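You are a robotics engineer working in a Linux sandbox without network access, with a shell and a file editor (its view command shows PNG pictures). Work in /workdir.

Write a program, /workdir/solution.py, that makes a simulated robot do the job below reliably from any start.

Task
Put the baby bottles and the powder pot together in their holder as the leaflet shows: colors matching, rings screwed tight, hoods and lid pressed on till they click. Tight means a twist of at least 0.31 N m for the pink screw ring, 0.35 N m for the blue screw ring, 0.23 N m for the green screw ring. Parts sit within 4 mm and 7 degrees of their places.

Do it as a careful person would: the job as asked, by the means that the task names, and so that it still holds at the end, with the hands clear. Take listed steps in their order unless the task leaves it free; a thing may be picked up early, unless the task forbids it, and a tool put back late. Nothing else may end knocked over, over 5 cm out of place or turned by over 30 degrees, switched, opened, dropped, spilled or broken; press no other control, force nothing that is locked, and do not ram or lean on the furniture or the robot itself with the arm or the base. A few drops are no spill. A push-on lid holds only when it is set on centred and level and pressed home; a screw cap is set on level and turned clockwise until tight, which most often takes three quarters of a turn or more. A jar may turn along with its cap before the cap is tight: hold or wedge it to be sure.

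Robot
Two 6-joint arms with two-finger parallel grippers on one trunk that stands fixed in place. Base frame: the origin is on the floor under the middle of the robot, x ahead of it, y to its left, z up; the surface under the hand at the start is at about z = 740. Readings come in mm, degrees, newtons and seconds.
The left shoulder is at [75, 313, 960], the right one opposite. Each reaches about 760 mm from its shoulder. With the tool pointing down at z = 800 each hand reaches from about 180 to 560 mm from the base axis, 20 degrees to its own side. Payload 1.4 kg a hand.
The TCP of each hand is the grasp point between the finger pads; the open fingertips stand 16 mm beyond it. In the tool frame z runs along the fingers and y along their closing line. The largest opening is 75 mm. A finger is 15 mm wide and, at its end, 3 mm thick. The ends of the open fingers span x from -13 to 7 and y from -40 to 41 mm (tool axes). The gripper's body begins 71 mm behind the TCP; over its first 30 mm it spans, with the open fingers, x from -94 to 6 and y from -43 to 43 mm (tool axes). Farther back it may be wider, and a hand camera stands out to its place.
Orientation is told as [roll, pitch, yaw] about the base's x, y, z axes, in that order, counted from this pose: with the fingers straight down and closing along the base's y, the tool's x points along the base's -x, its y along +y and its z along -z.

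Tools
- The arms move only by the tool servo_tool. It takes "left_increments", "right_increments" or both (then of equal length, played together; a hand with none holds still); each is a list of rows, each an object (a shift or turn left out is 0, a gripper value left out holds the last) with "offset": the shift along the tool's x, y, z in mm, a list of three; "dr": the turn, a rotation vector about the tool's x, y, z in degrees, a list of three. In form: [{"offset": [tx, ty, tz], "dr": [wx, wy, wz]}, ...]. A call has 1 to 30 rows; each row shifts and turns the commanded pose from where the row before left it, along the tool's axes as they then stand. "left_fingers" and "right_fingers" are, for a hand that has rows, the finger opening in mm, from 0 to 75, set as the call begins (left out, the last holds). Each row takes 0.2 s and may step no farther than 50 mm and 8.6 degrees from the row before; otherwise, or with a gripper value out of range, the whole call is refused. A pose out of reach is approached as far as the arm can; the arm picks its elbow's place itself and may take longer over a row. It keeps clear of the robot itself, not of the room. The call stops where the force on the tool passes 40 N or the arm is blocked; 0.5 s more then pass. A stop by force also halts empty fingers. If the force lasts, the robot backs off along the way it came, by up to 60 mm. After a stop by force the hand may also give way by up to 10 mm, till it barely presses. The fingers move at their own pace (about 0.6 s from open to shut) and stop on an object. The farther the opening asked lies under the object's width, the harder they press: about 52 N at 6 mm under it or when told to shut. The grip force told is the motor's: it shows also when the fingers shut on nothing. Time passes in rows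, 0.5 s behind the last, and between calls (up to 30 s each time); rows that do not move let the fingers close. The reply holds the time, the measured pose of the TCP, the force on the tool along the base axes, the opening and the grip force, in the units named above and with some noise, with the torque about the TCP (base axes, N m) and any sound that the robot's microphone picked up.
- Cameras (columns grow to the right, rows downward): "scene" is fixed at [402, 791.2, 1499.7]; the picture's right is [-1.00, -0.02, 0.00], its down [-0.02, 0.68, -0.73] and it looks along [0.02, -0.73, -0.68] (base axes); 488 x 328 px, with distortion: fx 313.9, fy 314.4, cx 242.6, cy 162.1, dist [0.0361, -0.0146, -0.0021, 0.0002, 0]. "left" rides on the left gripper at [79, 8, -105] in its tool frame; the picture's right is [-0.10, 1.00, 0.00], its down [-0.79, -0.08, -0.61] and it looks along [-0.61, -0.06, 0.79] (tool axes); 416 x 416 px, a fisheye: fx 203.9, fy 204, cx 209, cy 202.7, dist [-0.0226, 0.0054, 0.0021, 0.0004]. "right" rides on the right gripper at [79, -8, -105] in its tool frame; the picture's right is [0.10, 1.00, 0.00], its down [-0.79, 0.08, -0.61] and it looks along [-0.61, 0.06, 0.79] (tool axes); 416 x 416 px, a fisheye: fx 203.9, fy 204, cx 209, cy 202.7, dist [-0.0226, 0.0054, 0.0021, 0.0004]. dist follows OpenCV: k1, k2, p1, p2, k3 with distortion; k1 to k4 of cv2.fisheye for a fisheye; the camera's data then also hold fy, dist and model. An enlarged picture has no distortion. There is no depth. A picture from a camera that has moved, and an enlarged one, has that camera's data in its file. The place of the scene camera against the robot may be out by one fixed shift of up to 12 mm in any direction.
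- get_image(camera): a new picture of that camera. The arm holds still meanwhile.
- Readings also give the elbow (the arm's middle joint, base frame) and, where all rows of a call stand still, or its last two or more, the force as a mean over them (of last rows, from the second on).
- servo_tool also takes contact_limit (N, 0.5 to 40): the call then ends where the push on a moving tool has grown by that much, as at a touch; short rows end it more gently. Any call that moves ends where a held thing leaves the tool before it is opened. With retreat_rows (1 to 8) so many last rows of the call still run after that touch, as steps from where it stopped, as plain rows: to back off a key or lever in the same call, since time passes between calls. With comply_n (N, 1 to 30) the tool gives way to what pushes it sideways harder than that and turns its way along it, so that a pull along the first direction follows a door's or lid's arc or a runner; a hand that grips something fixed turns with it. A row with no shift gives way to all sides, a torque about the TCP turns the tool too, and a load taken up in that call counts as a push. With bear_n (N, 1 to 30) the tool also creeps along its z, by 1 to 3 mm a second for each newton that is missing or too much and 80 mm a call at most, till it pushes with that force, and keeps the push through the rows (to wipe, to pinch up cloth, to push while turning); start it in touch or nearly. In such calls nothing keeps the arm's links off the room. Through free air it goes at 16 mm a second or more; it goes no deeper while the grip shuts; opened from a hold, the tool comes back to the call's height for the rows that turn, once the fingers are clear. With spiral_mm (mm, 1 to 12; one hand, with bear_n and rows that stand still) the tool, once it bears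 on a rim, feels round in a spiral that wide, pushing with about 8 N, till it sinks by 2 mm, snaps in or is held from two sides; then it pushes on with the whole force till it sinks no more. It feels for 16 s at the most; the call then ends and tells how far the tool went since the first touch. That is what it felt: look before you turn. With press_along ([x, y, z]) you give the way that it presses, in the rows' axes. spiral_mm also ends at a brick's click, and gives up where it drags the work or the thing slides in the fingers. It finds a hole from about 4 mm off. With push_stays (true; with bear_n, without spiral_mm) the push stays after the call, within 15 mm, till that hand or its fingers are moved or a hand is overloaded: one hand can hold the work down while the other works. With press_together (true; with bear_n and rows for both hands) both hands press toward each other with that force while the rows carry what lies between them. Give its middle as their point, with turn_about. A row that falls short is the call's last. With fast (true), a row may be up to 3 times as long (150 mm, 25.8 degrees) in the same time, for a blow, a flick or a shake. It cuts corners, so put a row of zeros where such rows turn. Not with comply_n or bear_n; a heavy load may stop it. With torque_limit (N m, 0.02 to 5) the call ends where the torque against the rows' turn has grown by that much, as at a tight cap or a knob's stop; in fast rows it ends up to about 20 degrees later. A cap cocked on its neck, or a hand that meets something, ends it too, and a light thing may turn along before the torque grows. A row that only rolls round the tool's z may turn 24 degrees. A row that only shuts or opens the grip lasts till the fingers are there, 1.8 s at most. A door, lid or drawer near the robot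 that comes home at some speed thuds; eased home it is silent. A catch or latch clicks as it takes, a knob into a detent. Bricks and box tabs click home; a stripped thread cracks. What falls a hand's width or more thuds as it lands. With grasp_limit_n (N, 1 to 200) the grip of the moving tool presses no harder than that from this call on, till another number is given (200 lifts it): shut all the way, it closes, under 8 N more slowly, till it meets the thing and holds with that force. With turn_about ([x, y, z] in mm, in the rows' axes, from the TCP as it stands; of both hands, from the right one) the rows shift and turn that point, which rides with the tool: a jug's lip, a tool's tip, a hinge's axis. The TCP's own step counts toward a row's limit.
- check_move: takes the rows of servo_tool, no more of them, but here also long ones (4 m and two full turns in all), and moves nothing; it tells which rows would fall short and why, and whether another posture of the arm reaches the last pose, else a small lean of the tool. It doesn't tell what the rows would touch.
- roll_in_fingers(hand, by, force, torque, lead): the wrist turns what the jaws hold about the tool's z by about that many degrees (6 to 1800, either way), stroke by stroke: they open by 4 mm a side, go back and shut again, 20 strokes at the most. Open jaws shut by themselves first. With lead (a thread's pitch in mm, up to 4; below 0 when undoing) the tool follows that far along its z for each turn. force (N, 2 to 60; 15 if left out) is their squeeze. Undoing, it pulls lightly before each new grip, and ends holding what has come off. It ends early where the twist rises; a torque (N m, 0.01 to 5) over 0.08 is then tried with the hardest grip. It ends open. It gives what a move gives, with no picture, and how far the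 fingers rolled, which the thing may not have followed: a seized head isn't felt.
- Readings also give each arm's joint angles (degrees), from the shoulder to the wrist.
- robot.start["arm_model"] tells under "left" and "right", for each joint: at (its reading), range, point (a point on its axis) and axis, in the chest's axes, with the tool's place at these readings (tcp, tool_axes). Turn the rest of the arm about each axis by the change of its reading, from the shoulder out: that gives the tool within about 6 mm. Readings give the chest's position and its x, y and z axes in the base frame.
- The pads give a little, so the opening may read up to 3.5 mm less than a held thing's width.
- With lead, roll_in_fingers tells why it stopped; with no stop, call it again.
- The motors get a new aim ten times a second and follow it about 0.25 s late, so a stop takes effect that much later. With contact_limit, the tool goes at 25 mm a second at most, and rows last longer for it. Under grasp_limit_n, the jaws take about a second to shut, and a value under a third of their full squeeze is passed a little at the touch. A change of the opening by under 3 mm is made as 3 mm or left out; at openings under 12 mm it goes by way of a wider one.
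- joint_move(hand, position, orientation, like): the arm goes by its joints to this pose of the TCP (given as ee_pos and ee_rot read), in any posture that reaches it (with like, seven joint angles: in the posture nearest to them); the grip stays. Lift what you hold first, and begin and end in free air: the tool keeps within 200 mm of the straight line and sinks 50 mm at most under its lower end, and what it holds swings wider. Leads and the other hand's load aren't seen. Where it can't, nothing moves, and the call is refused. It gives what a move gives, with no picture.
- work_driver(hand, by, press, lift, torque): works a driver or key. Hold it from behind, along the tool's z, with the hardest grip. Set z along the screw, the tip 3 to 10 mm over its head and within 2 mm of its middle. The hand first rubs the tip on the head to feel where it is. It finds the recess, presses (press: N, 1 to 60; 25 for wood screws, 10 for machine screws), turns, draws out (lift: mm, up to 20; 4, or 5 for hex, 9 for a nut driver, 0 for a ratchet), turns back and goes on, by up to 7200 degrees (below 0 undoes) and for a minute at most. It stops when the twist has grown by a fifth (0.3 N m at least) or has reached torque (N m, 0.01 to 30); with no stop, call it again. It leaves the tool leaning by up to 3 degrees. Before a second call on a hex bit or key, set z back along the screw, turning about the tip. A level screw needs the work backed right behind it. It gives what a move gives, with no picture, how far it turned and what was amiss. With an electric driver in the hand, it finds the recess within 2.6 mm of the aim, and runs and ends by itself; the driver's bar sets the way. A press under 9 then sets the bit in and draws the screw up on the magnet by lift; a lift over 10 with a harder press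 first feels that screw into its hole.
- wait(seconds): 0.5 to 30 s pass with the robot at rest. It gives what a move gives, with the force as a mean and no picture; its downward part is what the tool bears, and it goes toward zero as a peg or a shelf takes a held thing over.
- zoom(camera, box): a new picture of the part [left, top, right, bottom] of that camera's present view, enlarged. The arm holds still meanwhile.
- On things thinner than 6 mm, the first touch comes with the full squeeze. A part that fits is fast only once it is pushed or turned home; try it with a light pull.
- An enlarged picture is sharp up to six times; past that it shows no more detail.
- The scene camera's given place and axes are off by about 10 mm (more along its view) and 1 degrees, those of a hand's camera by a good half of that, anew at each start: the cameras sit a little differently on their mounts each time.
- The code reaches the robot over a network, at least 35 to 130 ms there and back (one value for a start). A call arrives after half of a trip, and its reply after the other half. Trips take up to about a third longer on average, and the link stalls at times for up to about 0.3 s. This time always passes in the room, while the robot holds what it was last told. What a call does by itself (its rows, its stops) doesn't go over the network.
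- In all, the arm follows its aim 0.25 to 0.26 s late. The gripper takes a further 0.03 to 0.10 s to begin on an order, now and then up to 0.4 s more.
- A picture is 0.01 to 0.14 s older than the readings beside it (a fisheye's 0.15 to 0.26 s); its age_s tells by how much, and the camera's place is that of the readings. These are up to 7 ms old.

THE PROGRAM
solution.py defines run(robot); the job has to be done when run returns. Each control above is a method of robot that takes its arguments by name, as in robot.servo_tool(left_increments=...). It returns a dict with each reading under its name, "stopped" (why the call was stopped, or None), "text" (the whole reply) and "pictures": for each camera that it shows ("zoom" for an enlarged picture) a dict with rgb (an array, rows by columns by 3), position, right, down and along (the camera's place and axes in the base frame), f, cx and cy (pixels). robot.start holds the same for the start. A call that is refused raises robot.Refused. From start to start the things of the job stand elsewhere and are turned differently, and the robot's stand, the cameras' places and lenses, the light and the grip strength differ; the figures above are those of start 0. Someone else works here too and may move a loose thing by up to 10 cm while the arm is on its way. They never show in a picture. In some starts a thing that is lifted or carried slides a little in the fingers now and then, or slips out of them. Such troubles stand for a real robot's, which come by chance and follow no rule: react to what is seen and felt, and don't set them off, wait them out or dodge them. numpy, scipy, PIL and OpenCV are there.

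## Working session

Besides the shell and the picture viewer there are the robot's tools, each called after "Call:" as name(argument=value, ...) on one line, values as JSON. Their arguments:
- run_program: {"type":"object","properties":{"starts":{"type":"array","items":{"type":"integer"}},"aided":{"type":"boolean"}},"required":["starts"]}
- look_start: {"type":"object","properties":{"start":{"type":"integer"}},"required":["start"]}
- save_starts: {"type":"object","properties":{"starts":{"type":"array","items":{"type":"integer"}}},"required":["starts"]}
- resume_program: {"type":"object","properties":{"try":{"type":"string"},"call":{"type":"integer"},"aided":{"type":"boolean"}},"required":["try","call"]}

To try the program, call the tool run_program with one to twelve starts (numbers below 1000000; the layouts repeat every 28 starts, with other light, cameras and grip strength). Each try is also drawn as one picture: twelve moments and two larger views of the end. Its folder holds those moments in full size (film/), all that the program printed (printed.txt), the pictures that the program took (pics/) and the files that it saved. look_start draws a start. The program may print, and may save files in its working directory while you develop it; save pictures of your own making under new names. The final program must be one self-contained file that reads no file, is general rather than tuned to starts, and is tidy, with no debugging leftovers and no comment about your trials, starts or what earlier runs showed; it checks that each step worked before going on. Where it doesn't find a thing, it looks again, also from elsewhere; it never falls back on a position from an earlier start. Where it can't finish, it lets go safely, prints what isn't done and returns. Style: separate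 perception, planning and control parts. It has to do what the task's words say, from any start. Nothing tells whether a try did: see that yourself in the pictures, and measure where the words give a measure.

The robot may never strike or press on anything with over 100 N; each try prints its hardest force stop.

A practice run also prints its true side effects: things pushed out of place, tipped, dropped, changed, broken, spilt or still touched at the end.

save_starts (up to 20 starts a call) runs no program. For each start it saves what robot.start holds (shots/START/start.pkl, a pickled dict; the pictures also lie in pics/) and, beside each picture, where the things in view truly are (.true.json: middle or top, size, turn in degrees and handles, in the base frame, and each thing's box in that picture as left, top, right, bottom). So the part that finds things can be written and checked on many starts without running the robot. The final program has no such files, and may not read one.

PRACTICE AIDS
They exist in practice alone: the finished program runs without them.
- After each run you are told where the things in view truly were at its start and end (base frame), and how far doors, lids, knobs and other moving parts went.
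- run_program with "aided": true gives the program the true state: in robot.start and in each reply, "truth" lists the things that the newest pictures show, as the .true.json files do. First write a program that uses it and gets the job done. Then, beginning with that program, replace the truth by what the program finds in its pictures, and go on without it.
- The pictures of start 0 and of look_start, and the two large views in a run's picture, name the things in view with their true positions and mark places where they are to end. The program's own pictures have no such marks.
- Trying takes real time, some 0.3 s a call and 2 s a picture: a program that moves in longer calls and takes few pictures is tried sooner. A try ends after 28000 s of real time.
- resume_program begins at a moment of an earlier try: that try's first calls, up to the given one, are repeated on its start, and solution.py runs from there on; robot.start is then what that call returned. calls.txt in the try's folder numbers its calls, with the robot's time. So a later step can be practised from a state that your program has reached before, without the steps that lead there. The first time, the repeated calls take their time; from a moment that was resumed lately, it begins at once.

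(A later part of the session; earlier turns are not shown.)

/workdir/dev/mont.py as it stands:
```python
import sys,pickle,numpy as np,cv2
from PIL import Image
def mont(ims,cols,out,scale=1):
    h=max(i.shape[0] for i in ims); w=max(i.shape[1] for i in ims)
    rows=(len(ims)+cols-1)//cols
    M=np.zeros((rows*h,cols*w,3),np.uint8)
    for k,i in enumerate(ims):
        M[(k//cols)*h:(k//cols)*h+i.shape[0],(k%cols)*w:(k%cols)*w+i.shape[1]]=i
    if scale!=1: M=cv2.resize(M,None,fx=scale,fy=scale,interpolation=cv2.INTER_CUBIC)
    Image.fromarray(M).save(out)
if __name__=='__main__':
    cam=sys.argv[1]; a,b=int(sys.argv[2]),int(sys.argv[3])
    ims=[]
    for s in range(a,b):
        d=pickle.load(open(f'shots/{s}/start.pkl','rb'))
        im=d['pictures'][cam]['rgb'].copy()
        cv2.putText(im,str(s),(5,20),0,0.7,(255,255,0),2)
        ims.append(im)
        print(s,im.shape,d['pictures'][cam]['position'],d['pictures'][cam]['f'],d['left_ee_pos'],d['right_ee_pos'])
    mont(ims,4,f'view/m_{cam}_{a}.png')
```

```bash
cd /workdir; cat src/b_models.py; cat exp/z_teat.py; cat exp/z_log.py exp/zz.py
```

```text
# =============================================================================
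# Models of the parts and of the gripper
# =============================================================================

def box(xs, ys, zs):
    return list(itertools.product(xs, ys, zs))


def along(corners, spacing):
    """Points about evenly spread along a polyline, with its direction at each."""
    corners = np.asarray(corners, float)
    points, tangents = [], []
    for a, b in zip(corners, corners[1:]):
        count = max(1, int(round(length(b - a) / spacing)))
        points.append(a + np.outer((np.arange(count) + 0.5) / count, b - a))
        tangents.append(np.tile(unit(b - a), (count, 1)))
    return np.vstack(points), np.vstack(tangents)


class Shape:
    """A body of revolution. Its profile runs (radius, height) from the bottom, round the outside.

    painted lists the profile's segments that bear the part's colour (all, if left out), faint those on which it
    only shows from close by. The largest patch of that colour has its middle at the height mark and shows an area
    of about patch mm2; vivid tells how saturated it looks. bulk is the profile of what else must not be touched.
    soft is the width at which a part is gripped that gives in the fingers.
    """
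    HALO = 50
    SWELL = 1.012   # colours bleed, so that a part looks a little wider than it is

    def __init__(self, profile, patch, mark, painted=None, faint=(), centre=None, bulk=(), vivid=1.0, soft=0.0):
        self.profile = np.array(profile, float) * [self.SWELL, 1.0]
        self.start, self.end = self.profile[:-1], self.profile[1:]
        step = unit(self.end - self.start)
        self.normal = np.c_[step[:, 1], -step[:, 0]]
        count = len(self.start)
        self.painted = np.isin(np.arange(count), range(count) if painted is None else painted)
        self.faint = np.isin(np.arange(count), faint)
        self.radius, self.height = self.profile.max(0)
        self.middle, self.span = self.height / 2 * Z, np.hypot(self.radius, self.height / 2)
        self.patch, self.mark, self.vivid, self.soft = patch, mark * Z, vivid, soft
        self.centre = (self.height / 2 if centre is None else centre) * Z
        rim = np.vstack([along(line, 0.5)[0] for line in (profile, bulk) if len(line)])
        widths = np.full(int(self.height) + 2 * self.HALO, -1.0)
        np.maximum.at(widths, np.round(rim[:, 1]).astype(int) + self.HALO, rim[:, 0])
        self.reach = widths.max()
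        self.distances = ndimage.distance_transform_edt(np.arange(self.reach + self.HALO) > widths[:, None] + 0.5)
        levels = np.flatnonzero(widths >= 0)
        levels = np.unique(np.r_[levels[::15], levels[-1], np.flatnonzero(widths == self.reach)[[0, -1]]])
        self.skin = np.vstack([widths[z] * direction(np.arange(0, 360, 30)) + (z - self.HALO) * Z for z in levels])

    def distance(self, points):
        """About how far points in the shape's own frame lie from it."""
        z, r = points[..., 2] + self.HALO + 0.5, np.hypot(points[..., 0], points[..., 1]) + 0.5
        near_z, near_r = np.clip(z, 0, len(self.distances) - 1), np.minimum(r, self.distances.shape[1] - 1)
        return self.distances[near_z.astype(int), near_r.astype(int)] + np.maximum(np.abs(z - near_z), r - near_r)

    def hit(self, eye, rays):
        """For each ray from the eye: its multiple at the first hit (inf if none) and the segment."""
        (r0, z0), (r1, z1) = self.start.T, self.end.T
        level = z0 == z1
        slope = (r1 - r0) / np.where(level, 1.0, z1 - z0)
        rise = np.where(np.abs(rays[:, 2:]) < 1e-9, 1e-9, rays[:, 2:])
        at_eye = r0 + slope * (eye[2] - z0)
        a = np.sum(rays[:, :2] ** 2, 1)[:, None] - (slope * rise) ** 2
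        b = (rays[:, :2] @ eye[:2])[:, None] - slope * rise * at_eye
        c = eye[:2] @ eye[:2] - at_eye ** 2
        root = np.sqrt(np.where(b * b - a * c >= 0, b * b - a * c, np.nan))
        a = np.where(np.abs(a) < 1e-12, 1e-12, a)
        t = np.stack([(-b - root) / a, (-b + root) / a])
        z = eye[2] + t * rise
        t = np.where((t > 0) & ((z - z0) * (z - z1) <= 0), t, np.inf).min(0)
        plane = (z0 - eye[2]) / rise
        r = np.hypot(eye[0] + plane * rays[:, :1], eye[1] + plane * rays[:, 1:2])
        t = np.where(level, np.where((plane > 0) & ((r - r0) * (r - r1) <= 0), plane, np.inf), t)
        return t.min(1), t.argmin(1)

    def edges(self, eye, spacing):
        """Points and tangents of the rims and outlines that may show from the eye."""
        points, tangents = [], []
        for i in range(1, len(self.start)):
            r, z = self.profile[i]
            before, after = self.normal[i - 1], self.normal[i]
            ring = direction(np.linspace(0, 360, int(np.clip(6.3 * r / spacing, 8, 90)), endpoint=False))
            rim = r * ring + z * Z
            sight = eye - rim
            faces = [n[0] * np.sum(ring * sight, 1) + n[1] * sight[:, 2] > 0 for n in (before, after)]
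            marked = before @ after < 0.75 or self.painted[i - 1] != self.painted[i]
            shows = (faces[0] != faces[1]) | (faces[0] & marked)
            points.append(rim[shows])
            tangents.append(np.cross(Z, ring[shows]))
        for a, b, n in zip(self.start, self.end, self.normal):
            if n[0] < 0.05:
                continue
            cosine = (n[0] * a[0] + n[1] * (a[1] - eye[2])) / (n[0] * max(length(eye[:2]), 1e-6))
            count = int(min(length(b - a) / spacing, 30))
            if abs(cosine) < 1 and count:
                r, z = (a + np.outer((np.arange(count) + 0.5) / count, b - a)).T
                for sign in (-1, 1):
                    out = direction(heading(eye) + sign * np.degrees(np.arccos(cosine)))
                    points.append(np.outer(r, out) + np.outer(z, Z))
                    tangents.append(np.tile(unit((b - a)[0] * out + (b - a)[1] * Z), (count, 1)))
        return np.vstack(points), np.vstack(tangents)


# A feeder is a bottle with its vent, teat and ring on, once the ring is screwed down.
SHAPES = {
    "bottle": Shape([(0, 0), (24.4, 0), (25.9, 1.5), (25.9, 11.5), (26.1, 18.5), (26, 70.2), (26.1, 81.7),
                     (26, 85.5), (17.9, 98), (17.9, 112), (15.9, 112), (15.9, 98), (0, 98)],
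                    560, 76, painted=[3, 5], centre=80, bulk=[(26, 0), (26, 92)], vivid=0.6),
    "pot": Shape([(0, 0), (24.5, 0), (26, 1.5), (26, 52), (21.8, 52), (21.8, 61), (18.6, 61), (18.6, 52),
                  (0, 52)], 3200, 32, centre=50),
    "vent": Shape([(0, 0), (2.5, 0.6), (3.9, 3.3), (3.9, 79.3), (11.1, 79.3), (14.1, 85), (17, 85), (17, 90),
                   (8.55, 90), (8.55, 98.2), (7.2, 100.2), (0, 100.2)], 1050, 72, centre=87.5),
    "teat": Shape([(0, 0), (17.5, 0), (17.5, 2.5), (13.4, 2.5), (13.4, 12), (12.4, 15.7), (10, 19.5), (7, 23),
                   (5.5, 27), (5.1, 28.5), (5.6, 31.5), (3.5, 36), (0, 36)],
                  700, 11, painted=range(3, 12), faint=range(3), centre=8, soft=27.1),
    "ring": Shape([(19, 0), (26, 0), (26, 13.3), (21.9, 13.3), (21.9, 21.5), (14.3, 21.5), (14.3, 13.3),
                   (19, 13.3), (19, 0)], 1900, 11, centre=15),
    "feeder": Shape([(0, 0), (24.4, 0), (25.9, 1.5), (25.9, 11.5), (26.1, 18.5), (26, 70.2), (26.1, 81.7), (26, 85.5),
                     (17.9, 98), (17.9, 101.3), (26, 101.3), (26, 114.6), (21.9, 114.6), (21.9, 122.8), (13.4, 122.8),
                     (13.4, 129), (10, 136.5), (5.5, 144), (5.6, 148.5), (3.5, 153), (0, 153)],
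                    1500, 112, painted=[3, 5, 9, 10, 11, 12, 13], centre=108, bulk=[(26, 0), (26, 110)], vivid=0.7),
    "hood": Shape([(0, 0), (26, 0), (25.4, 41), (23, 43), (12, 44.5), (0, 45)], 3000, 23, centre=30, soft=51.4),
    "lid": Shape([(0, 0), (26, 0), (26, 11), (25, 12), (0, 12)], 2200, 6),
    "well": Shape([(27.2, 0), (32, 0), (32, 26), (30, 26), (27.2, 23.5), (27.2, 0)], 2200, 13, centre=20,
                  bulk=[(50, -8), (50, 0)]),
}
PLATE = 8.0
WELL_PITCH = 80.0
WELL_ORDER = ("pink", "blue", "green", "yellow")
WELL_OFFSETS = WELL_PITCH * (np.arange(4) - 1.5)
BOTTLE_COLOURS = WELL_ORDER[:3]
# The leaflet's order, and how high over its well's floor each part ends.
SEATS = {"pot": 0.0, "bottle": 0.0, "vent": 27.0, "teat": 117.0, "feeder": 0.0, "ring": 101.3, "lid": 52.0,
         "hood": 114.6}
STEPS = list(SEATS)
STACKS = {**dict.fromkeys(BOTTLE_COLOURS, ("bottle", "vent", "teat", "ring", "hood")), "yellow": ("pot", "lid")}
OWN_COLOURS = {"pot": "cream", "vent": "teal", "teat": "amber"}


def kit(stacks):
    """The kind and colour of each part that the stacks are made of."""
    return [(kind, OWN_COLOURS.get(kind, colour)) for colour, kinds in stacks.items() for kind in ("well", *kinds)]


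KIT = kit(STACKS)


@dataclass(eq=False)
class Part:
    """A thing of the set. Its pose's z runs along its axis; well is the one that it sits in, once it does."""
    kind: str
    colour: str
    pose: np.ndarray
    well: "Part" = None

    @property
    def shape(self):
        return SHAPES[self.kind]

    @property
    def foot(self):
        return self.pose[:3, 3]

    @property
    def centre(self):
        return apply(self.pose, self.shape.centre)

    @property
    def axis(self):
        return self.pose[:3, 2]

    @property
    def skin(self):
        return apply(self.pose, self.shape.skin)

    @property
    def name(self):
        return f"{self.colour} {self.kind}"

    @property
    def loose(self):
        return self.kind != "well" and self.well is None

    @property
    def frame(self):
        """The pose with its y level, and upright if it nearly is. A well keeps its x along the holder."""
        if self.axis[2] > 0.97:
            return pose(self.centre - self.shape.centre, about(2, heading(self.pose[:3, 0]) * (self.kind == "well")))
        return pose(self.foot, about(2, heading(self.axis)) @ about(1, angle_between(self.axis, Z)))

    def at(self, place, fixed=False):
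        """A copy at another pose; a fixed one doesn't count as loose."""
        return Part(self.kind, self.colour, place, self.well or (self if fixed else None))

    def seated(self, well):
        return Part(self.kind, self.colour, pose(well.foot + SEATS[self.kind] * Z), well)


class Block:
    """A convex body, given by its corners."""

    def __init__(self, corners):
        self.middle = np.mean(corners, 0)
        self.span = length(corners - self.middle).max()
        self.planes = np.unique(ConvexHull(corners).equations.round(6), axis=0)

    def hit(self, eye, rays):
        toward = rays @ self.planes[:, :3].T
        t = -(self.planes[:, :3] @ eye + self.planes[:, 3]) / np.where(np.abs(toward) < 1e-9, 1e-9, toward)
        enter, leave = np.where(toward < 0, t, -np.inf).max(1), np.where(toward >= 0, t, np.inf).min(1)
        return np.where((enter < leave) & (enter > 0), enter, np.inf), np.zeros(len(rays), int)


# One finger in tool axes, with y counted outward from its pad. The edges are those that its camera sees.
FINGER_EDGES = ([(-45.3, 1.9, -30), (-35.1, 1.2, -19), (-25, 0.5, -8), (-17.8, 0, 0), (-13.4, 0, 5), (-7.9, 0, 12)],
                [(7.5, 0.5, 13), (7.5, 2, 13)],
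                [(7.5, 2.5, 11), (7.7, 3.5, 4), (7.4, 5, -3), (7.4, 6.7, -13), (8.3, 12, -28), (8.2, 18.3, -43)])
FINGER_PIECES = (box([-8, 8], [-0.3, 3], [14]) + box([-30, 8], [-0.3, 7.2], [-13]),
                 box([-30, 8], [0, 7.2], [-13]) + box([-96, 9], [1, 28], [-58, -72]) + box([-96], [1, 12], [-46]))
PALM = (Block(box([-96, 10], [-48, 48], [-103, -62])), Block(box([-75, -12], [-32, 32], [-230, -100])))
FINGERTIP = 15.0
WIDEST = 75.0


def finger_points(points, opening):
    """Points of one finger as they lie on both fingers at an opening."""
    shifted_out = np.asarray(points, float) + opening / 2 * Y
    return np.vstack([shifted_out, shifted_out * [1, -1, 1]])


def gripper_blocks(opening):
    pieces = [half for piece in FINGER_PIECES for half in np.split(finger_points(piece, opening), 2)]
    return [Block(piece) for piece in pieces] + list(PALM)


# Sections of a finger as (z, lowest x, thickness).
FINGER_SECTIONS = ((FINGERTIP, -7, 2.5), (7, -12, 3), (-2, -19, 5), (-11, -28, 6.5), (-20, -36, 9), (-30, -45, 12),
                   (-35, -62, 14), (-40, -79, 17), (-46, -96, 20), (-58, -96, 28))


def body_distance(points):
    """About how far points lie from the robot's mast, from its deck and from the bases of its arms."""
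    x, y, z = np.moveaxis(points, -1, 0)
    deck, base = np.stack([x - 176, z - 854]), np.stack([np.hypot(x - 60, np.abs(y) - 300) - 72, z - 1000])
    return np.min([x - 110] + [np.hypot(*np.maximum(d, 0)) + np.minimum(d.max(0), 0) for d in (deck, base)], 0)


def gripper_balls(hand, opening):
    """Middles (tool axes) and radii of balls that together stand for the fingers, palm, wrist and camera."""
    finger = [(x, y, z) for z, low, thickness in FINGER_SECTIONS
              for x in np.linspace(low, 8, int((8 - low) / 13) + 2) for y in (0, thickness)]
    palm = box(np.linspace(-86, 0, 6), np.linspace(-38, 38, 5), [-72, -93])
    wrist = box([-44], [0], [-125, -166, -200])
    camera = [(x, 8 * SIDE[hand], -126) for x in (15, 35, 55)] + [(82, 8 * SIDE[hand], -122)]
    radii = 2 * len(finger) * [0] + len(palm) * [11] + len(wrist) * [38] + [14, 14, 14, 18]
    return np.vstack([finger_points(finger, opening), palm, wrist, camera]), np.array(radii, float)

def run(robot):
    job = Job(robot); _S['job'] = job; job.take_stock(); pl = job.planner
    H = HANDLING['teat']
    for least in (26.0, 25.0, 24.0, 23.0, 24.5):
        H.least = least
        part = min((p for p in job.parts if p.kind == 'teat'), key=lambda p: strain(p.centre).min())
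        picks = pl.picks(part, pl.others(part)); c = pl.join(part, picks, part.at(part.pose), picks); arm = job.arms[c.hand]
        try:
            if not job.take(arm, c): continue
            say = lambda t: print(least, t, arm.opening, arm.reading('grasp_force'), job.hold.inside[:3, 3].round(1), (100 * job.hold.inside[:3, 2]).round())
            say('taken'); job.look_at_held(arm); say('seen'); here = arm.tool
            job.travel(arm, shifted(here, [0, -120, 90])); job.travel(arm, here); job.look_at_held(arm); say('shaken')
            job.lay_down(arm, pl.stance(job.hold, part.at(job.hold.origin), arm.tool))
            arm.shut(H); print('empty', arm.opening, arm.reading('grasp_force'))
        except Mishap as m: print(least, m); job.let_go()


# ---------------------------------------------------------------- development log
import pickle, time as _time, functools, traceback, os, copy
np.set_printoptions(precision=1, suppress=True, linewidth=220)
_LOG = open('log.txt', 'w'); _PICS = open('looks.pkl', 'wb'); _S = dict(calls=0, job=None, depth=0, pics=0, truth=None)
def log(*a):
    j = _S['job']; t = j.body.reply['time'] if j else 0
    print('%6.1f #%d' % (t, _S['calls']), '  ' * _S['depth'], *a, file=_LOG, flush=True)
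def _lean(T): return int(round(np.degrees(np.arcsin(-T[2, 0]))))
def _fmt(v):
    if isinstance(v, Part): return '%s@%s/%.0f' % (v.name, v.centre.round(1), angle_between(v.axis, Z))
    if isinstance(v, Arm): return v.hand[0].upper()
    if isinstance(v, Carry): return 'Carry(%s %s%s lean %d -> %s %s lean %d cost %.1f)' % (v.hand, _fmt(v.part), '' if v.handling is HANDLING[v.part.kind] else ' SPARE', _lean(v.part.frame @ v.grasp), 'seat' if v.goal.well else 'rest', v.goal.centre.round(), _lean(v.end), v.cost)
    if isinstance(v, np.ndarray) and v.shape == (4, 4): return 'T%s yaw %d lean %d' % (v[:3, 3].round(1), heading(-v[:3, 0]), _lean(v))
    if isinstance(v, np.ndarray): return str(v.round(1)) if v.size < 7 else 'arr%s' % (v.shape,)
    if isinstance(v, (tuple, list)): return '(' + ', '.join(_fmt(x) for x in v[:5]) + ')'
    if isinstance(v, float): return '%.2f' % v
    if isinstance(v, Picture): return 'pic%d' % getattr(v, 'number', -1)
    if isinstance(v, Fit): return 'Fit q%.2f s%.2f' % (v.quality, v.share)
    if isinstance(v, Sighting): return 'Sight %.2f %s' % (v.score, _fmt(v.part))
    return str(v)[:60]
def _wrap(cls, name, after=None):
    f = getattr(cls, name)
    @functools.wraps(f)
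    def g(self, *a, **k):
        log(name, *[_fmt(x) for x in a]); _S['depth'] += 1
        try: r = f(self, *a, **k)
        except Mishap as e: log('MISHAP', e); raise
        finally: _S['depth'] -= 1
        extra = after(self, *a) if after else ''
        if r is not None or extra: log(' ', name, '->', _fmt(r), extra or '')
        return r
    setattr(cls, name, g)
def _true(point, n=1):
    T = _S['truth'] or []
    T = sorted(T, key=lambda t: length(np.array(t['centre']) - point))[:n]
    return ' '.join('[%s %s yaw %s tilt %s z%s]' % (t['name'], t['centre'], t['yaw'], t['tilt'], t['foot_top_z']) for t in T)
_call = Body.call
def _logged_call(self, control, ways=None, **k):
    r = _call(self, control, ways, **k); _S['calls'] += 1
    if r.get('truth'): _S['truth'] = r['truth']
    if control == 'servo_tool':
        special = {x: (v if isinstance(v, bool) else np.round(v, 2)) for x, v in k.items() if not x.endswith(('increments','along'))}
        for h in SIDE:
            if h + '_increments' in k and (r['stopped'] or r.get('heard') or set(special) - {'left_fingers', 'right_fingers'}):
                a = self.arms[h]
                log('.', h[0], len(k[h + '_increments']), ' '.join('%s=%s' % x for x in special.items()), _fmt(a.tool), 'F', r.get(h + '_mean force', r[h + '_ft_force']), 'M', r[h + '_ft_torque'], 'w', a.opening, 'gf', r[h + '_grasp_force'], r.get('heard') or '', (r['stopped'] or '')[:70],
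                    {x: v for x, v in r.items() if not x.startswith(('left', 'right', 'chest', 'stop')) and x not in ('stopped', 'text', 'time', 'truth', 'pictures', 'heard')} or '')
    return r
Body.call = _logged_call
_pinit = Picture.__init__
def _logged_picture(self, data, arm):
    _pinit(self, data, arm); j = _S['job']; self.number = _S['pics']; _S['pics'] += 1
    d = dict(data); d['rgb'] = cv2.imencode('.png', data['rgb'])[1]
    parts = [(p.kind, p.colour, p.pose, j.parts.index(p.well) if p.well else None) for p in j.parts] if j else []
    pickle.dump(dict(n=self.number, data=d, hand=arm.hand, q=arm.q, slack=arm.slack, w=arm.opening, model=dict(arm.model.__dict__), parts=parts, truth=_S['truth'], held=j.parts.index(j.hold.part) if j and j.hold else None), _PICS); _PICS.flush()
Picture.__init__ = _logged_picture
def _wrapf(name, show):
    f = globals()[name]
    def g(*a, **k):
        r = f(*a, **k); s = show(r, *a)
        if s: log('~', name, s)
        return r
    globals()[name] = g
_wrapf('fit_tilted', lambda r, pic, part, *a: '%s %s d%s score %.2f %s' % (_fmt(pic), _fmt(r[0]), (r[0].centre - part.centre).round(1), r[1], _true(r[0].centre)))
_wrapf('overlap', lambda r, pic, part, *a: part.well is not None and not pic.lens.fisheye and _S['job'].hold is not None and '%s %.2f' % (part.kind, r))
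_wrapf('judge', lambda r, pic, part, *a: not pic.lens.fisheye and '%s %s d%s %s' % (_fmt(pic), _fmt(r), (r.part.centre - part.centre).round(1), _true(r.part.centre)))
_wrapf('fit_parts', lambda r, pic, parts, *a: not pic.lens.fisheye and (len(parts) > 1 or parts[0].kind == 'well' or np.array_equal(a[1], (10, 10, 2.0)) or np.array_equal(a[1], (4, 4, 2.0))) and _S['job'] and _S['job'].planner and '%s %s %s d%s' % (_fmt(pic), [p.kind for p in parts], _fmt(r), (apply(r.motion, parts[-1].centre) - parts[-1].centre).round(1)))
_review = review
def review(picture, parts, carried):
    before = [p.centre for p in parts]; gone = _review(picture, parts, carried)
    moved = ['%s %s' % (p.name, (p.centre - b).round()) for p, b in zip(parts, before) if length(p.centre - b) > 9]
    if moved or gone: log('~ review', _fmt(picture), 'moved', moved, 'gone', [p.name for p in gone])
    return gone
for _n in ('take_stock', 'look_round', 'take', 'relay', 'seat', 'sight_seat', 'press', 'tighten', 'screw_down', 'steady', 'twist', 'press_home', 'let_go', 'lower_on', 'inspect', 'put_away', 'put_aside', 'put_down_here'):
    _wrap(Job, _n)
_wrap(Job, 'look_at_held', lambda j, arm: 'inside %s axis %s' % (j.hold.inside[:3, 3].round(1), (100 * j.hold.inside[:3, 2]).round()))
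_lo = Job.is_down
def _lower(self, arm, seat):
    r = _lo(self, arm, seat); log('  is_down', r); log('  lowered', ((arm.tool @ self.hold.inside)[:3, 3] - seat).round(1)); return r
Job.is_down = _lower
_ls = Job.look_at_seat
def _look_at_seat(self, arm, well, seat):
    n = _S['pics']; r = _ls(self, arm, well, seat); log('GATE pic%d' % n, self.hold.part.kind, 'prior', seat.round(2).tolist(), 'd', (r - seat).round(1)); return r
Job.look_at_seat = _look_at_seat
_ex = Body.exert
def _exert(self, efforts):
    r = _ex(self, efforts)
    for h, e in efforts.items():
        a = self.arms[h]; log('. push', h[0], '%.0f' % length(e[1]), _fmt(a.tool), 'F', a.reading('ft_force'), 'w', a.opening, self.reply.get('heard') or '', r or '')
    return r
Body.exert = _exert
_ds = Job.descend
def _descend(self, arm, tool, height):
    c = _S['calls']
    try: _ds(self, arm, tool, height)
    finally: log('DESC', (arm.tool - tool)[:3, 3].round(1), 'q3 %.0f' % arm.q[2], 'droop', arm.droop.round(1), 'calls', _S['calls'] - c, 'grace', self.planner.grace)
Job.descend = _descend
_mv = Body.move
def _move(self, routes, *a, **k):
    r = _mv(self, routes, *a, **k)
    if r == FELL_SHORT: log('SHORT', {h: (self.arms[h].q - routes[h][-1]).round(1) for h in routes}, {h: self.arms[h].q for h in routes})
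    return r
Body.move = _move
_centre = Arm.centre
def _logged_centre(self, point, target, within):
    a = (target - apply(self.tool, point)).round(1); c = _S['calls']; _centre(self, point, target, within)
    log('centre', a, '->', (target - apply(self.tool, point)).round(1), _S['calls'] - c)
Arm.centre = _logged_centre
_step = Job.step
def _logged_step(self):
    state = {k: v for k, v in self.__dict__.items() if k not in ('body', 'arms')}
    arms = {h: {k: v for k, v in a.__dict__.items() if k != 'body'} for h, a in self.arms.items()}
    def plain(o):
        return o
    if not os.path.exists('room.pkl'): pickle.dump(self.planner.room.__dict__, open('room.pkl', 'wb'))
    P = self.parts
    pickle.dump(dict(parts=[(p.kind, p.colour, p.pose, P.index(p.well) if p.well else None, p in self.fast, self.hops[p]) for p in P], front=self.planner.front,
                     failures=dict(self.failures), surveys=self.surveys, unsure=self.unsure, holder_set=self.holder_set,
                     arms={h: dict(model=dict(a.model.__dict__), lens=dict(a.lens.__dict__), q=a.q, slack=a.slack, droop=a.droop, trail=a.trail) for h, a in self.arms.items()}),
                open('state_%d.pkl' % _S['calls'], 'wb'))
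    log('=== step, cpu %.0f' % _time.process_time())
    if STOP_AT and STOP_AT(self): return False
    return _step(self)
Job.step = _logged_step
STOP_AT = lambda job: sum(job.failures.values()) > 7; RESUME = None; AIDED = True
def _resumed(robot, folder, call):
    st = pickle.load(open(f'{folder}/state_{call}.pkl', 'rb')); first = robot.start
    start = pickle.load(open('/workdir/shots/0/start.pkl', 'rb'))
    robot.start = dict(robot.wait(seconds=0.5), pictures=start['pictures']); job = Job(robot); _S['calls'] = call + 1
    for h, a in job.arms.items():
        d = st['arms'][h]; a.model.__dict__.update(d['model']); a.lens.__dict__.update(d['lens']); a.slack, a.droop, a.trail = d['slack'], d['droop'], d['trail']
    job.parts[:] = [Part(*p[:3]) for p in st['parts']]
    for p, (_, _, _, w, fast, hops) in zip(job.parts, st['parts']):
        p.well = None if w is None else job.parts[w]; job.hops[p] = hops
        if fast: job.fast.add(p)
    room = Room.__new__(Room); room.__dict__ = pickle.load(open(f'{folder}/room.pkl', 'rb'))
    job.planner = Planner({h: a.model for h, a in job.arms.items()}, room, job.parts); job.planner.front = st['front']
    job.surveys, job.unsure, job.holder_set = st['surveys'], st['unsure'], st['holder_set']
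    job.take_stock = lambda: None
    return job
def run(robot):
    job = _resumed(robot, *RESUME) if RESUME else Job(robot); _S['job'] = job
    try: job.assemble()
    except Mishap as mishap: print(f"Stopping: {mishap}")
    except Exception: traceback.print_exc(file=_LOG); _LOG.flush(); print(traceback.format_exc()[-900:])
    job.report(); print('time %.0f calls %d cpu %.0f' % (job.body.reply['time'], _S['calls'], _time.process_time()))
import sys as _sys, builtins as _b
def print(*a, **k):
    e = _sys.exc_info()[1]
    if e is not None and not isinstance(e, Mishap) and 'file' not in k: _b.print('UNEXPECTED', traceback.format_exc()[-1500:], file=_LOG, flush=True); _b.print('UNEXPECTED', end=' ')
    _b.print(*a, **k)

def yaws(job, arm, tag, colour):
    T=job.body.call('get_image',camera='scene').get('truth')
    if not T: return
    d={t['name']:t for t in T}
    r,b=d.get(colour+' screw ring'),d.get(colour+' baby bottle')
    s = 'TRUE %s' % tag
    if r and b: s+=' ring %s tilt %s/%s yaw %s/%s rel %s' % (r['centre'],r['tilt'],b['tilt'],r['yaw'],b['yaw'],(b['yaw']-r['yaw'])%360)
    else: s+=' '+str(list(d))[:200]
    log(s)
_tw = Job.twist
def _twist(self, arm, helper):
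    c=self.hold.part.colour; first=inverse(helper.tool) @ arm.tool; axis=self.hold.inside[:3,2]
    if AIDED: yaws(self, arm, 'before', c)
    ax=self.hold.part.axis; t0=arm.tool
    def line(*a, **k):
        r = Arm.line(arm, *a, **k)
        log('TW rel %.1f torque %.2f helper %.2f push %.1f moved' % (-turn_vector((inverse(first) @ inverse(helper.tool) @ arm.tool)[:3, :3]) @ axis, arm.reading("ft_torque") @ ax, helper.reading("ft_torque") @ ax, arm.reading("ft_force") @ ax), (arm.tool-t0)[:3,3].round(), helper.opening, r)
        return r
    arm.line = line
    try: r = _tw(self, arm, helper)
    finally: del arm.line
    if AIDED: yaws(self, arm, 'after', c)
    return r
Job.twist = _twist

_sc = Job.screw
def _screw(self, arm, stroke):
    def move(*a, **k):
        r = Arm.move(arm, *a, **k); log('SCREW end', (arm.tool-stroke[-1])[:3,3].round(1), turn_vector(stroke[-1][:3,:3].T@arm.tool[:3,:3]).round(1), 'F', arm.reading('ft_force'), 'M', arm.reading('ft_torque'), arm.opening, r); return r
    arm.move = move
    try: _sc(self, arm, stroke)
    finally: del arm.move
Job.screw = _screw
```

```bash
cd /workdir; sed -n 890,985p runs/056_start44/log.txt | cut -c1-210; cat runs/056_start44/printed.txt | cut -c1-200 | head -30
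```

```text
1453.5 #854      inspect L blue feeder@[331.1  59.9 856. ]/0 [333.4  58.8 749. ]
1453.5 #855        ~ fit_tilted pic234 blue feeder@[331.7  61.6 859. ]/0 d[-1.7  2.8  2. ] score 0.71 [blue screw ring [341.0, 60.0, 860.0] yaw 82.0 tilt 0 z[849.0, 871.0]]
1453.5 #855  === step, cpu 204
1453.5 #855  take L Carry(left yellow lid@[528.9 147.7 746. ]/0 lean -28 -> seat [ 330. -100.  806.] lean -28 cost 6.1)
1462.8 #858    ~ review pic235 moved ['yellow lid [16.  6.  0.]'] gone []
1462.8 #859    ~ judge pic236 Sight 0.98 yellow lid@[545.1 152.9 749.6]/0 d[ 0.5 -0.6  3.6] [pot lid [535.0, 145.0, 746.0] yaw -49.0 tilt 0 z[740.0, 753.0]]
1462.8 #859    take -> False 
1462.8 #859  === step, cpu 209
1462.8 #859  take R Carry(right yellow lid@[545.1 152.9 746. ]/0 lean 48 -> rest [480. 160. 746.] lean 48 cost 4.6)
1478.7 #864    ~ review pic237 moved ['yellow lid [-21.  -7.   5.]', 'pink hood [-3. -7.  6.]'] gone []
1478.7 #865    ~ judge pic238 Sight 0.87 yellow lid@[524.6 146.4 751. ]/0 d[0.4 0.2 0.2] [pot lid [535.0, 145.0, 746.0] yaw -49.0 tilt 0 z[740.0, 753.0]]
1487.3 #870    centre [-0.5  1.8  2.9] -> [-0.9  0.3  2.3] 1
1487.3 #870    DESC [ 0.9 -0.3 -2.3] q3 57 droop [-0.   0.  -0.1 -0.1 -0.1 -0.1] calls 5 grace 0.0
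1489.3 #871    . r 6 grasp_limit_n=59 right_fingers=0.0 T[519.4 141.5 761.2] yaw 39 lean 48 F [-0.98, -0.66, 0.18] M [-0.02, -0.01, -0.02] w 51.1 gf 53.3   
1490.9 #872    take -> True 
1490.9 #872  relay R yellow lid@[480.1 160.  746. ]/0
1492.5 #874    look_at_held R
1492.5 #875      ~ fit_tilted pic240 yellow lid@[481.3 159.3 793.1]/2 d[-0.1  0.1 -0.7] score 0.92 [pot lid [492.0, 158.0, 789.0] yaw -39.0 tilt 0 z[782.0, 795.0]]
1492.5 #875      look_at_held -> None inside [ 7.5  0.  16.9] axis [-72.   0. -70.]
1497.2 #878    . push r 5 T[478.  154.3 763.3] yaw 49 lean 46 F [-0.8, -2.0, 6.1] w 51.1  
1498.9 #879    . push r 0 T[477.6 154.1 761.6] yaw 49 lean 46 F [0.6, -1.0, 0.7] w 51.1  
1501.7 #881  === step, cpu 213
1501.7 #881  take L Carry(left yellow lid@[482.4 159.7 746. ]/0 lean -10 -> seat [ 330. -100.  806.] lean -10 cost 2.2)
1512.4 #886    ~ review pic241 moved ['pink well [17.  5.  0.]', 'blue well [18.  5.  0.]', 'green well [18.  5.  0.]', 'yellow well [19.  5.  0.]', 'yellow lid [17.  8.  0.]', 'cream pot [19.  5.  0.]', 'pink 
1512.4 #887    ~ judge pic242 Sight 0.98 yellow lid@[500.5 167.3 749.8]/0 d[0.7 0.1 3.8] [pot lid [492.0, 159.0, 746.0] yaw -39.0 tilt 0 z[740.0, 753.0]]
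1512.4 #887    take -> False 
1512.4 #887  === step, cpu 214
1512.4 #887  take L Carry(left yellow lid@[500.5 167.3 746. ]/0 lean -12 -> seat [349. -95. 806.] lean -12 cost 3.3)
1516.2 #891    ~ judge pic244 Sight 0.99 yellow lid@[502.2 168.4 749.3]/0 d[1.7 1.1 3.3] [pot lid [492.0, 159.0, 746.0] yaw -39.0 tilt 0 z[740.0, 753.0]]
1520.2 #893    DESC [-1.2 -1.5  2.3] q3 38 droop [-0.  -0.6  0.7 -0.3  0.  -0.1] calls 2 grace 0.0
1522.2 #894    . l 6 grasp_limit_n=59 left_fingers=0.0 T[501.9 165.1 762.5] yaw -60 lean -13 F [3.37, -1.68, -0.03] M [0.02, 0.07, -0.04] w 50.9 gf 52.7   
1523.9 #895    take -> True 
1523.9 #895  seat L yellow well@[352.9 -94.2 768. ]/0
1523.9 #895    sight_seat L yellow well@[352.9 -94.2 768. ]/0
1529.5 #897      ~ review pic245 moved [] gone ['pink well', 'blue well', 'green well', 'yellow well', 'cream pot', 'pink feeder', 'green feeder', 'blue feeder']
1529.5 #897      look_at_held L
1529.5 #898        ~ fit_tilted pic246 yellow lid@[301.7 -94.8 855.4]/0 d[-2.2 -1.8  0.1] score 0.77 [pot lid [310.0, -92.0, 851.0] yaw -119.0 tilt 1 z[844.0, 858.0]]
1529.5 #898        look_at_held -> None inside [-4.2  0.1 18.6] axis [ 21.  -1. -98.]
1529.5 #899      ~ fit_parts pic247 ['well', 'pot'] Fit q0.04 s1.00 d[-2.1 -1.8 -1.5]
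1531.6 #901      ~ review pic248 moved [] gone ['pink well', 'blue well', 'green well', 'yellow well', 'cream pot', 'pink feeder', 'green feeder', 'blue feeder']
1531.6 #901      look_at_held L
1531.6 #902        ~ fit_tilted pic249 yellow lid@[307.2 -68.4 886.5]/0 d[ 0.1 -0.   0.4] score 0.82 [pot lid [316.0, -67.0, 882.0] yaw -119.0 tilt 1 z[875.0, 889.0]]
1531.6 #902        look_at_held -> None inside [-4.   0.1 18.3] axis [ 21.  -2. -98.]
1531.6 #903      ~ fit_parts pic250 ['well', 'pot'] Fit q0.10 s0.88 d[-10.9  -2.8  -1.7]
1533.8 #905      ~ review pic251 moved [] gone ['pink well', 'blue well', 'green well', 'yellow well', 'cream pot', 'pink feeder', 'green feeder', 'blue feeder']
1533.8 #905      look_at_held L
1533.8 #906        ~ fit_tilted pic252 yellow lid@[303.8 -95.1 857.3]/1 d[-0.  -0.  -0.1] score 0.80 [pot lid [312.0, -92.0, 852.0] yaw -119.0 tilt 1 z[845.0, 860.0]]
1533.8 #906        look_at_held -> None inside [-4.1  0.1 18.4] axis [ 21.  -2. -98.]
1533.8 #907      ~ fit_parts pic253 ['well', 'pot'] Fit q0.06 s1.00 d[-3.5 -2.6 -0.5]
1535.9 #909      ~ review pic254 moved [] gone ['pink well', 'blue well', 'green well', 'yellow well', 'cream pot', 'pink feeder', 'green feeder', 'blue feeder']
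1535.9 #909      look_at_held L
1535.9 #910        ~ fit_tilted pic255 yellow lid@[306.5 -68.7 888.3]/1 d[0.1 0.  0.2] score 0.83 [pot lid [316.0, -67.0, 883.0] yaw -119.0 tilt 1 z[876.0, 891.0]]
1535.9 #910        look_at_held -> None inside [-4.   0.1 18.2] axis [ 20.  -2. -98.]
1535.9 #911      ~ fit_parts pic256 ['well', 'pot'] Fit q0.08 s0.93 d[-8.4 -2.  -1. ]
1535.9 #911      MISHAP the cream pot is not where it was seen before
1535.9 #911    MISHAP the cream pot is not where it was seen before
1535.9 #911  let_go
1535.9 #911    put_away L
1545.2 #914      . push l 5 T[498.8 166.7 754.6] yaw -125 lean -10 F [0.8, 0.1, 3.5] w 50.9  
1547.0 #915      . push l 0 T[498.8 167.5 755.1] yaw -125 lean -11 F [-0.5, -0.4, 0.9] w 50.9  
1551.0 #918  === step, cpu 218
1551.0 #918  look_round
1597.6 #951    ~ review pic262 moved ['pink well [-19.  -6.   0.]', 'blue well [-19.  -6.   0.]', 'green well [-19.  -6.   0.]', 'yellow well [-20.  -6.   0.]', 'cream pot [-20.  -6.   0.]', 'pink feeder [-19. 
1597.6 #951    ~ review pic263 moved ['pink hood [ 1.  8. -6.]'] gone []
1597.6 #951    ~ review pic267 moved ['yellow lid [-9. 12.  0.]'] gone []
1597.6 #951  take R Carry(right cream pot@[ 583.  -335.2  768.9]/86 lean 38 -> seat [ 333. -100.  798.] lean -48 cost 5.9)
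1638.5 #955    ~ judge pic278 Sight 0.27 cream pot@[ 588.3 -332.4  765.7]/82 d[ 5.3  2.8 -3.2] [drying stand [601.0, -380.0, 762.0] yaw -88.0 tilt 0 z[740.0, 785.0]]
1638.5 #955    MISHAP it is not where it was seen before
1638.5 #955  let_go
1649.5 #956  === step, cpu 296
1649.5 #956  look_round
1693.5 #989    ~ review pic290 moved ['cream pot [-6. -7. -2.]'] gone []
1693.5 #989  take R Carry(right cream pot@[ 576.6 -342.   766.9]/89 lean 36 -> seat [ 332. -101.  798.] lean -53 cost 7.3)
1710.1 #993    ~ judge pic300 Sight 0.19 cream pot@[ 587.5 -348.3  766.8]/86 d[10.8 -6.3 -0. ] [drying stand [601.0, -380.0, 762.0] yaw -88.0 tilt 0 z[740.0, 785.0]]
1710.1 #993    MISHAP it is not where it was seen before
1710.1 #993  let_go
1714.8 #994  === step, cpu 311
1714.8 #994  look_round
1761.2 #1027  take R Carry(right cream pot@[ 581.1 -338.1  766.6]/89 lean -23 -> rest [ 480. -368.  790.] lean 65 cost 4.7)
1778.9 #1031    ~ judge pic322 Sight 0.45 cream pot@[ 582.8 -339.7  773.6]/92 d[ 1.6 -1.6  6.9] [drying stand [601.0, -380.0, 762.0] yaw -88.0 tilt 0 z[740.0, 785.0]]
1788.9 #1036    centre [ 1.3 -2.4  2.4] -> [-0.3 -0.8  2.7] 3
1790.1 #1037    centre [-0.3 -1.6  2.7] -> [-0.3 -1.6  2.7] 0
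1790.1 #1037    DESC [ 0.3  1.6 -2.7] q3 55 droop [ 0.   0.3 -0.3  0.1  0.2 -0. ] calls 6 grace 0.0
1793.5 #1038    . r 6 grasp_limit_n=40 right_fingers=0.0 T[ 580.4 -330.5  783.4] yaw -76 lean -26 F [-0.41, 0.2, -0.02] M [-0.04, -0.02, 0.0] w 13.5 gf 37.3   
1796.4 #1040    MISHAP the fingers did not get hold of it
1796.4 #1040  let_go
1798.0 #1041  === step, cpu 322
amber teat: the fingers did not get hold of it
amber teat: it does not go into its place
yellow lid: the cream pot is not where it was seen before
cream pot: it is not where it was seen before
cream pot: it is not where it was seen before
cream pot: the fingers did not get hold of it
Not done: yellow lid, green hood, pink hood, blue hood, cream pot
time 1801 calls 1042 cpu 323
```

```bash
cd /workdir/dev; cat lk.py; cat t2.py; cat lib.py; OMP_NUM_THREADS=1 python3 lk.py 056_start44 241 245 247 248 250 251
```

```text
import sys; sys.path.insert(0,'/workdir/dev')
from lib import *
# usage: lk.py run n n n ...   (raw pictures with the model's parts drawn in; suffix r = raw only)
L=looks(sys.argv[1]); ims=[]
for a in sys.argv[2:]:
    n=int(a.rstrip('r')); x=[l for l in L if l['n']==n][0]; pic,P=revive(x)
    k=480/pic.rgb.shape[1]
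    im=draw(pic,[] if a.endswith('r') else [p for p in P if length(p.centre-pic.eye)<420],k=k,others=P)
    cv2.putText(im,a,(4,14),0,0.5,(255,255,0)); ims.append(im[:480,:480])
while len(ims)%3 and len(ims)>3: ims.append(0*ims[0])
rows=[np.hstack(ims[i:i+3]) for i in range(0,len(ims),3)]
Image.fromarray(np.vstack(rows)).save('/workdir/view/a.png')
from lib import *
import re
def last_state(run,k=-1):
    c=sorted(int(re.findall(r'\d+',f)[-1]) for f in glob.glob(f'/workdir/runs/{run}/state_*.pkl'))[k]; return state(run,c)
if __name__=='__main__':
  pl,st=last_state(sys.argv[1])
  for p in pl.parts:
    s=''
    if p.loose:
        for H in [HANDLING[p.kind]]+SPARE_GRIPS.get(p.kind,[]):
            s+=' %.1f/%.1f'%(cheapest(pl.picks(p,pl.others(p),H)),cheapest(pl.picks(p,[],H)))
    print(p.name,p.centre.round(),p.axis.round(2),'r',[int(length(flat(p.centre-arm_base(h)))) for h in SIDE],s)
import glob,pickle,sys,json,time,os
for f in sorted(glob.glob('/workdir/src/[a-y]_*.py')): exec(compile(open(f).read(),f,'exec'))
np.set_printoptions(precision=2,suppress=True,linewidth=200)
from mont import mont
from PIL import Image
campose=camera_pose
def truth_parts(T):
    out=[]
    for t in T:
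        n=t['name']; p=np.array(t['centre']); col=n.split()[0]; p0=np.array([p[0],p[1],t['foot_top_z'][0]])
        if 'holder' in n:
            for i,c in enumerate(WELL_ORDER): out.append(('well',c,pose(p0+direction(t['yaw'])*(i-1.5)*WELL_PITCH+PLATE*Z)))
        elif 'baby' in n: out.append(('bottle',col,pose(p0)))
        elif 'ring' in n: out.append(('ring',col,pose(p0)))
        elif 'hood' in n: out.append(('hood',col,pose(p0)))
        elif 'teat' in n: out.append(('teat','amber',pose(p0)))
        elif 'lid' in n: out.append(('lid','yellow',pose(p0)))
        elif 'pot' in n: out.append(('pot','cream',pose(p0)))
    return out
def draw(pic,parts,k=2,img=None,others=(),txt=None):
    im=cv2.resize(np.clip(pic.rgb,0,255).astype(np.uint8),None,fx=k,fy=k,interpolation=cv2.INTER_CUBIC) if img is None else img
    for i,part in enumerate(parts):
        if not pic.sees(part.centre,-40): continue
        e=outline(pic,part,[p for p in others if p is not part])
        for p,c in zip(e.pixels,e.coloured):
            x,y=(p+.5)*k-.5; cv2.circle(im,(int(round(x*8)),int(round(y*8))),5,(255,0,0) if c else (0,255,255),-1,cv2.LINE_AA,3)
        if len(e.pixels) and txt: cv2.putText(im,txt[i],tuple((e.pixels.min(0)*k).astype(int)),0,0.4,(255,255,0))
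    return im
def things(s):
    seen={}
    for c in ('scene','left','right'):
        for t in json.load(open(f'/workdir/shots/{s%28}/pics/000_{c}.true.json'))['things']:
            seen[(t['name'],tuple(t['centre']))]=t
    return list(seen.values())
class FakeArm: pass
def load_survey(s,run=None,cal=False):
    run=run or [r for r in ('011','023','024') if glob.glob(f'/workdir/runs/{r}_start{s}/log.pkl')][0]
    L=pickle.load(open(f'/workdir/runs/{run}_start{s}/log.pkl','rb')); pics=[]; arms={}
    for h in SIDE:
        l=[x for x in L if x['h']==h]; st=l[0]
        nominal=inverse(forward(h,st['q']))@camera_pose(st['pic'])
        old=pickle.load(open(f'/workdir/dev/stock{s}.pkl','rb'))[0][h]
        a=FakeArm(); a.model=ArmModel(h,old[1]); a.nominal=nominal
        if cal: a.model.errors=old[0].copy()
        arms[h]=a
        for x in l:
            if x['tag']=='survey' or x['tag']=='start':
                a.q,a.slack,a.opening=x['q'],x['slack'],x['w']; pics.append(Picture(x['pic'],a))
    for a in arms.values(): a.model.tint=wood_tint([p for p in pics if p.model is a.model])
    return arms,pics
def truth_list(s):
    out=[(k,c,apply(p,SHAPES[k].centre)) for k,c,p in truth_parts(things(s))]
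    for t in things(s):
        if 'vent' in t['name']: out.append(('vent','teal',np.array(t['centre'],float)))
    return out
def old_parts(s): return [Part(*p) for p in pickle.load(open(f'/workdir/dev/stock{s}.pkl','rb'))[1]]
def gauge(parts,s):
    """similarity-free offset field: returns function truth->model"""
    A=[];B=[]
    for p in parts:
        for k,c,x in truth_list(s):
            if (k,c)==(p.kind,p.colour) and k in('ring','hood','well','bottle','pot') and length(x-p.centre)<40: A.append(x[:2]);B.append(p.centre[:2])
    A,B=np.array(A),np.array(B); a,b=A.mean(0),B.mean(0); u,_,v=np.linalg.svd((B-b).T@(A-a)); R=np.eye(3); R[:2,:2]=u@v
    return pose(np.r_[b,0]-R@np.r_[a,0],R)
def looks(run):
    f=open((glob.glob(f"/workdir/runs/{run}/looks.pkl")+glob.glob(f"/workdir/runs/{run}*/looks.pkl"))[0],'rb'); out=[]
    while True:
        try: out.append(pickle.load(f))
        except EOFError: return out
def mk_model(d):
    m=ArmModel.__new__(ArmModel); m.__dict__.update(d); return m
def mk_parts(L):
    P=[Part(*p[:3]) for p in L]
    for p,l in zip(P,L): p.well=None if l[3] is None else P[l[3]]
    return P
def revive(x):
    a=FakeArm(); a.model=mk_model(x['model']); a.q,a.slack,a.opening=x['q'],x['slack'],x['w']
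    d=dict(x['data']); d['rgb']=cv2.imdecode(d['rgb'],1); return Picture(d,a),mk_parts(x['parts'])
def state(run,call):
    folder=glob.glob(f'/workdir/runs/{run}*')[0]; st=pickle.load(open(f'{folder}/state_{call}.pkl','rb'))
    room=Room.__new__(Room); room.__dict__=pickle.load(open(f'{folder}/room.pkl','rb'))
    pl=Planner({h:mk_model(a['model']) for h,a in st['arms'].items()},room,mk_parts(st['parts'])); pl.front=st['front']
    return pl,st
```

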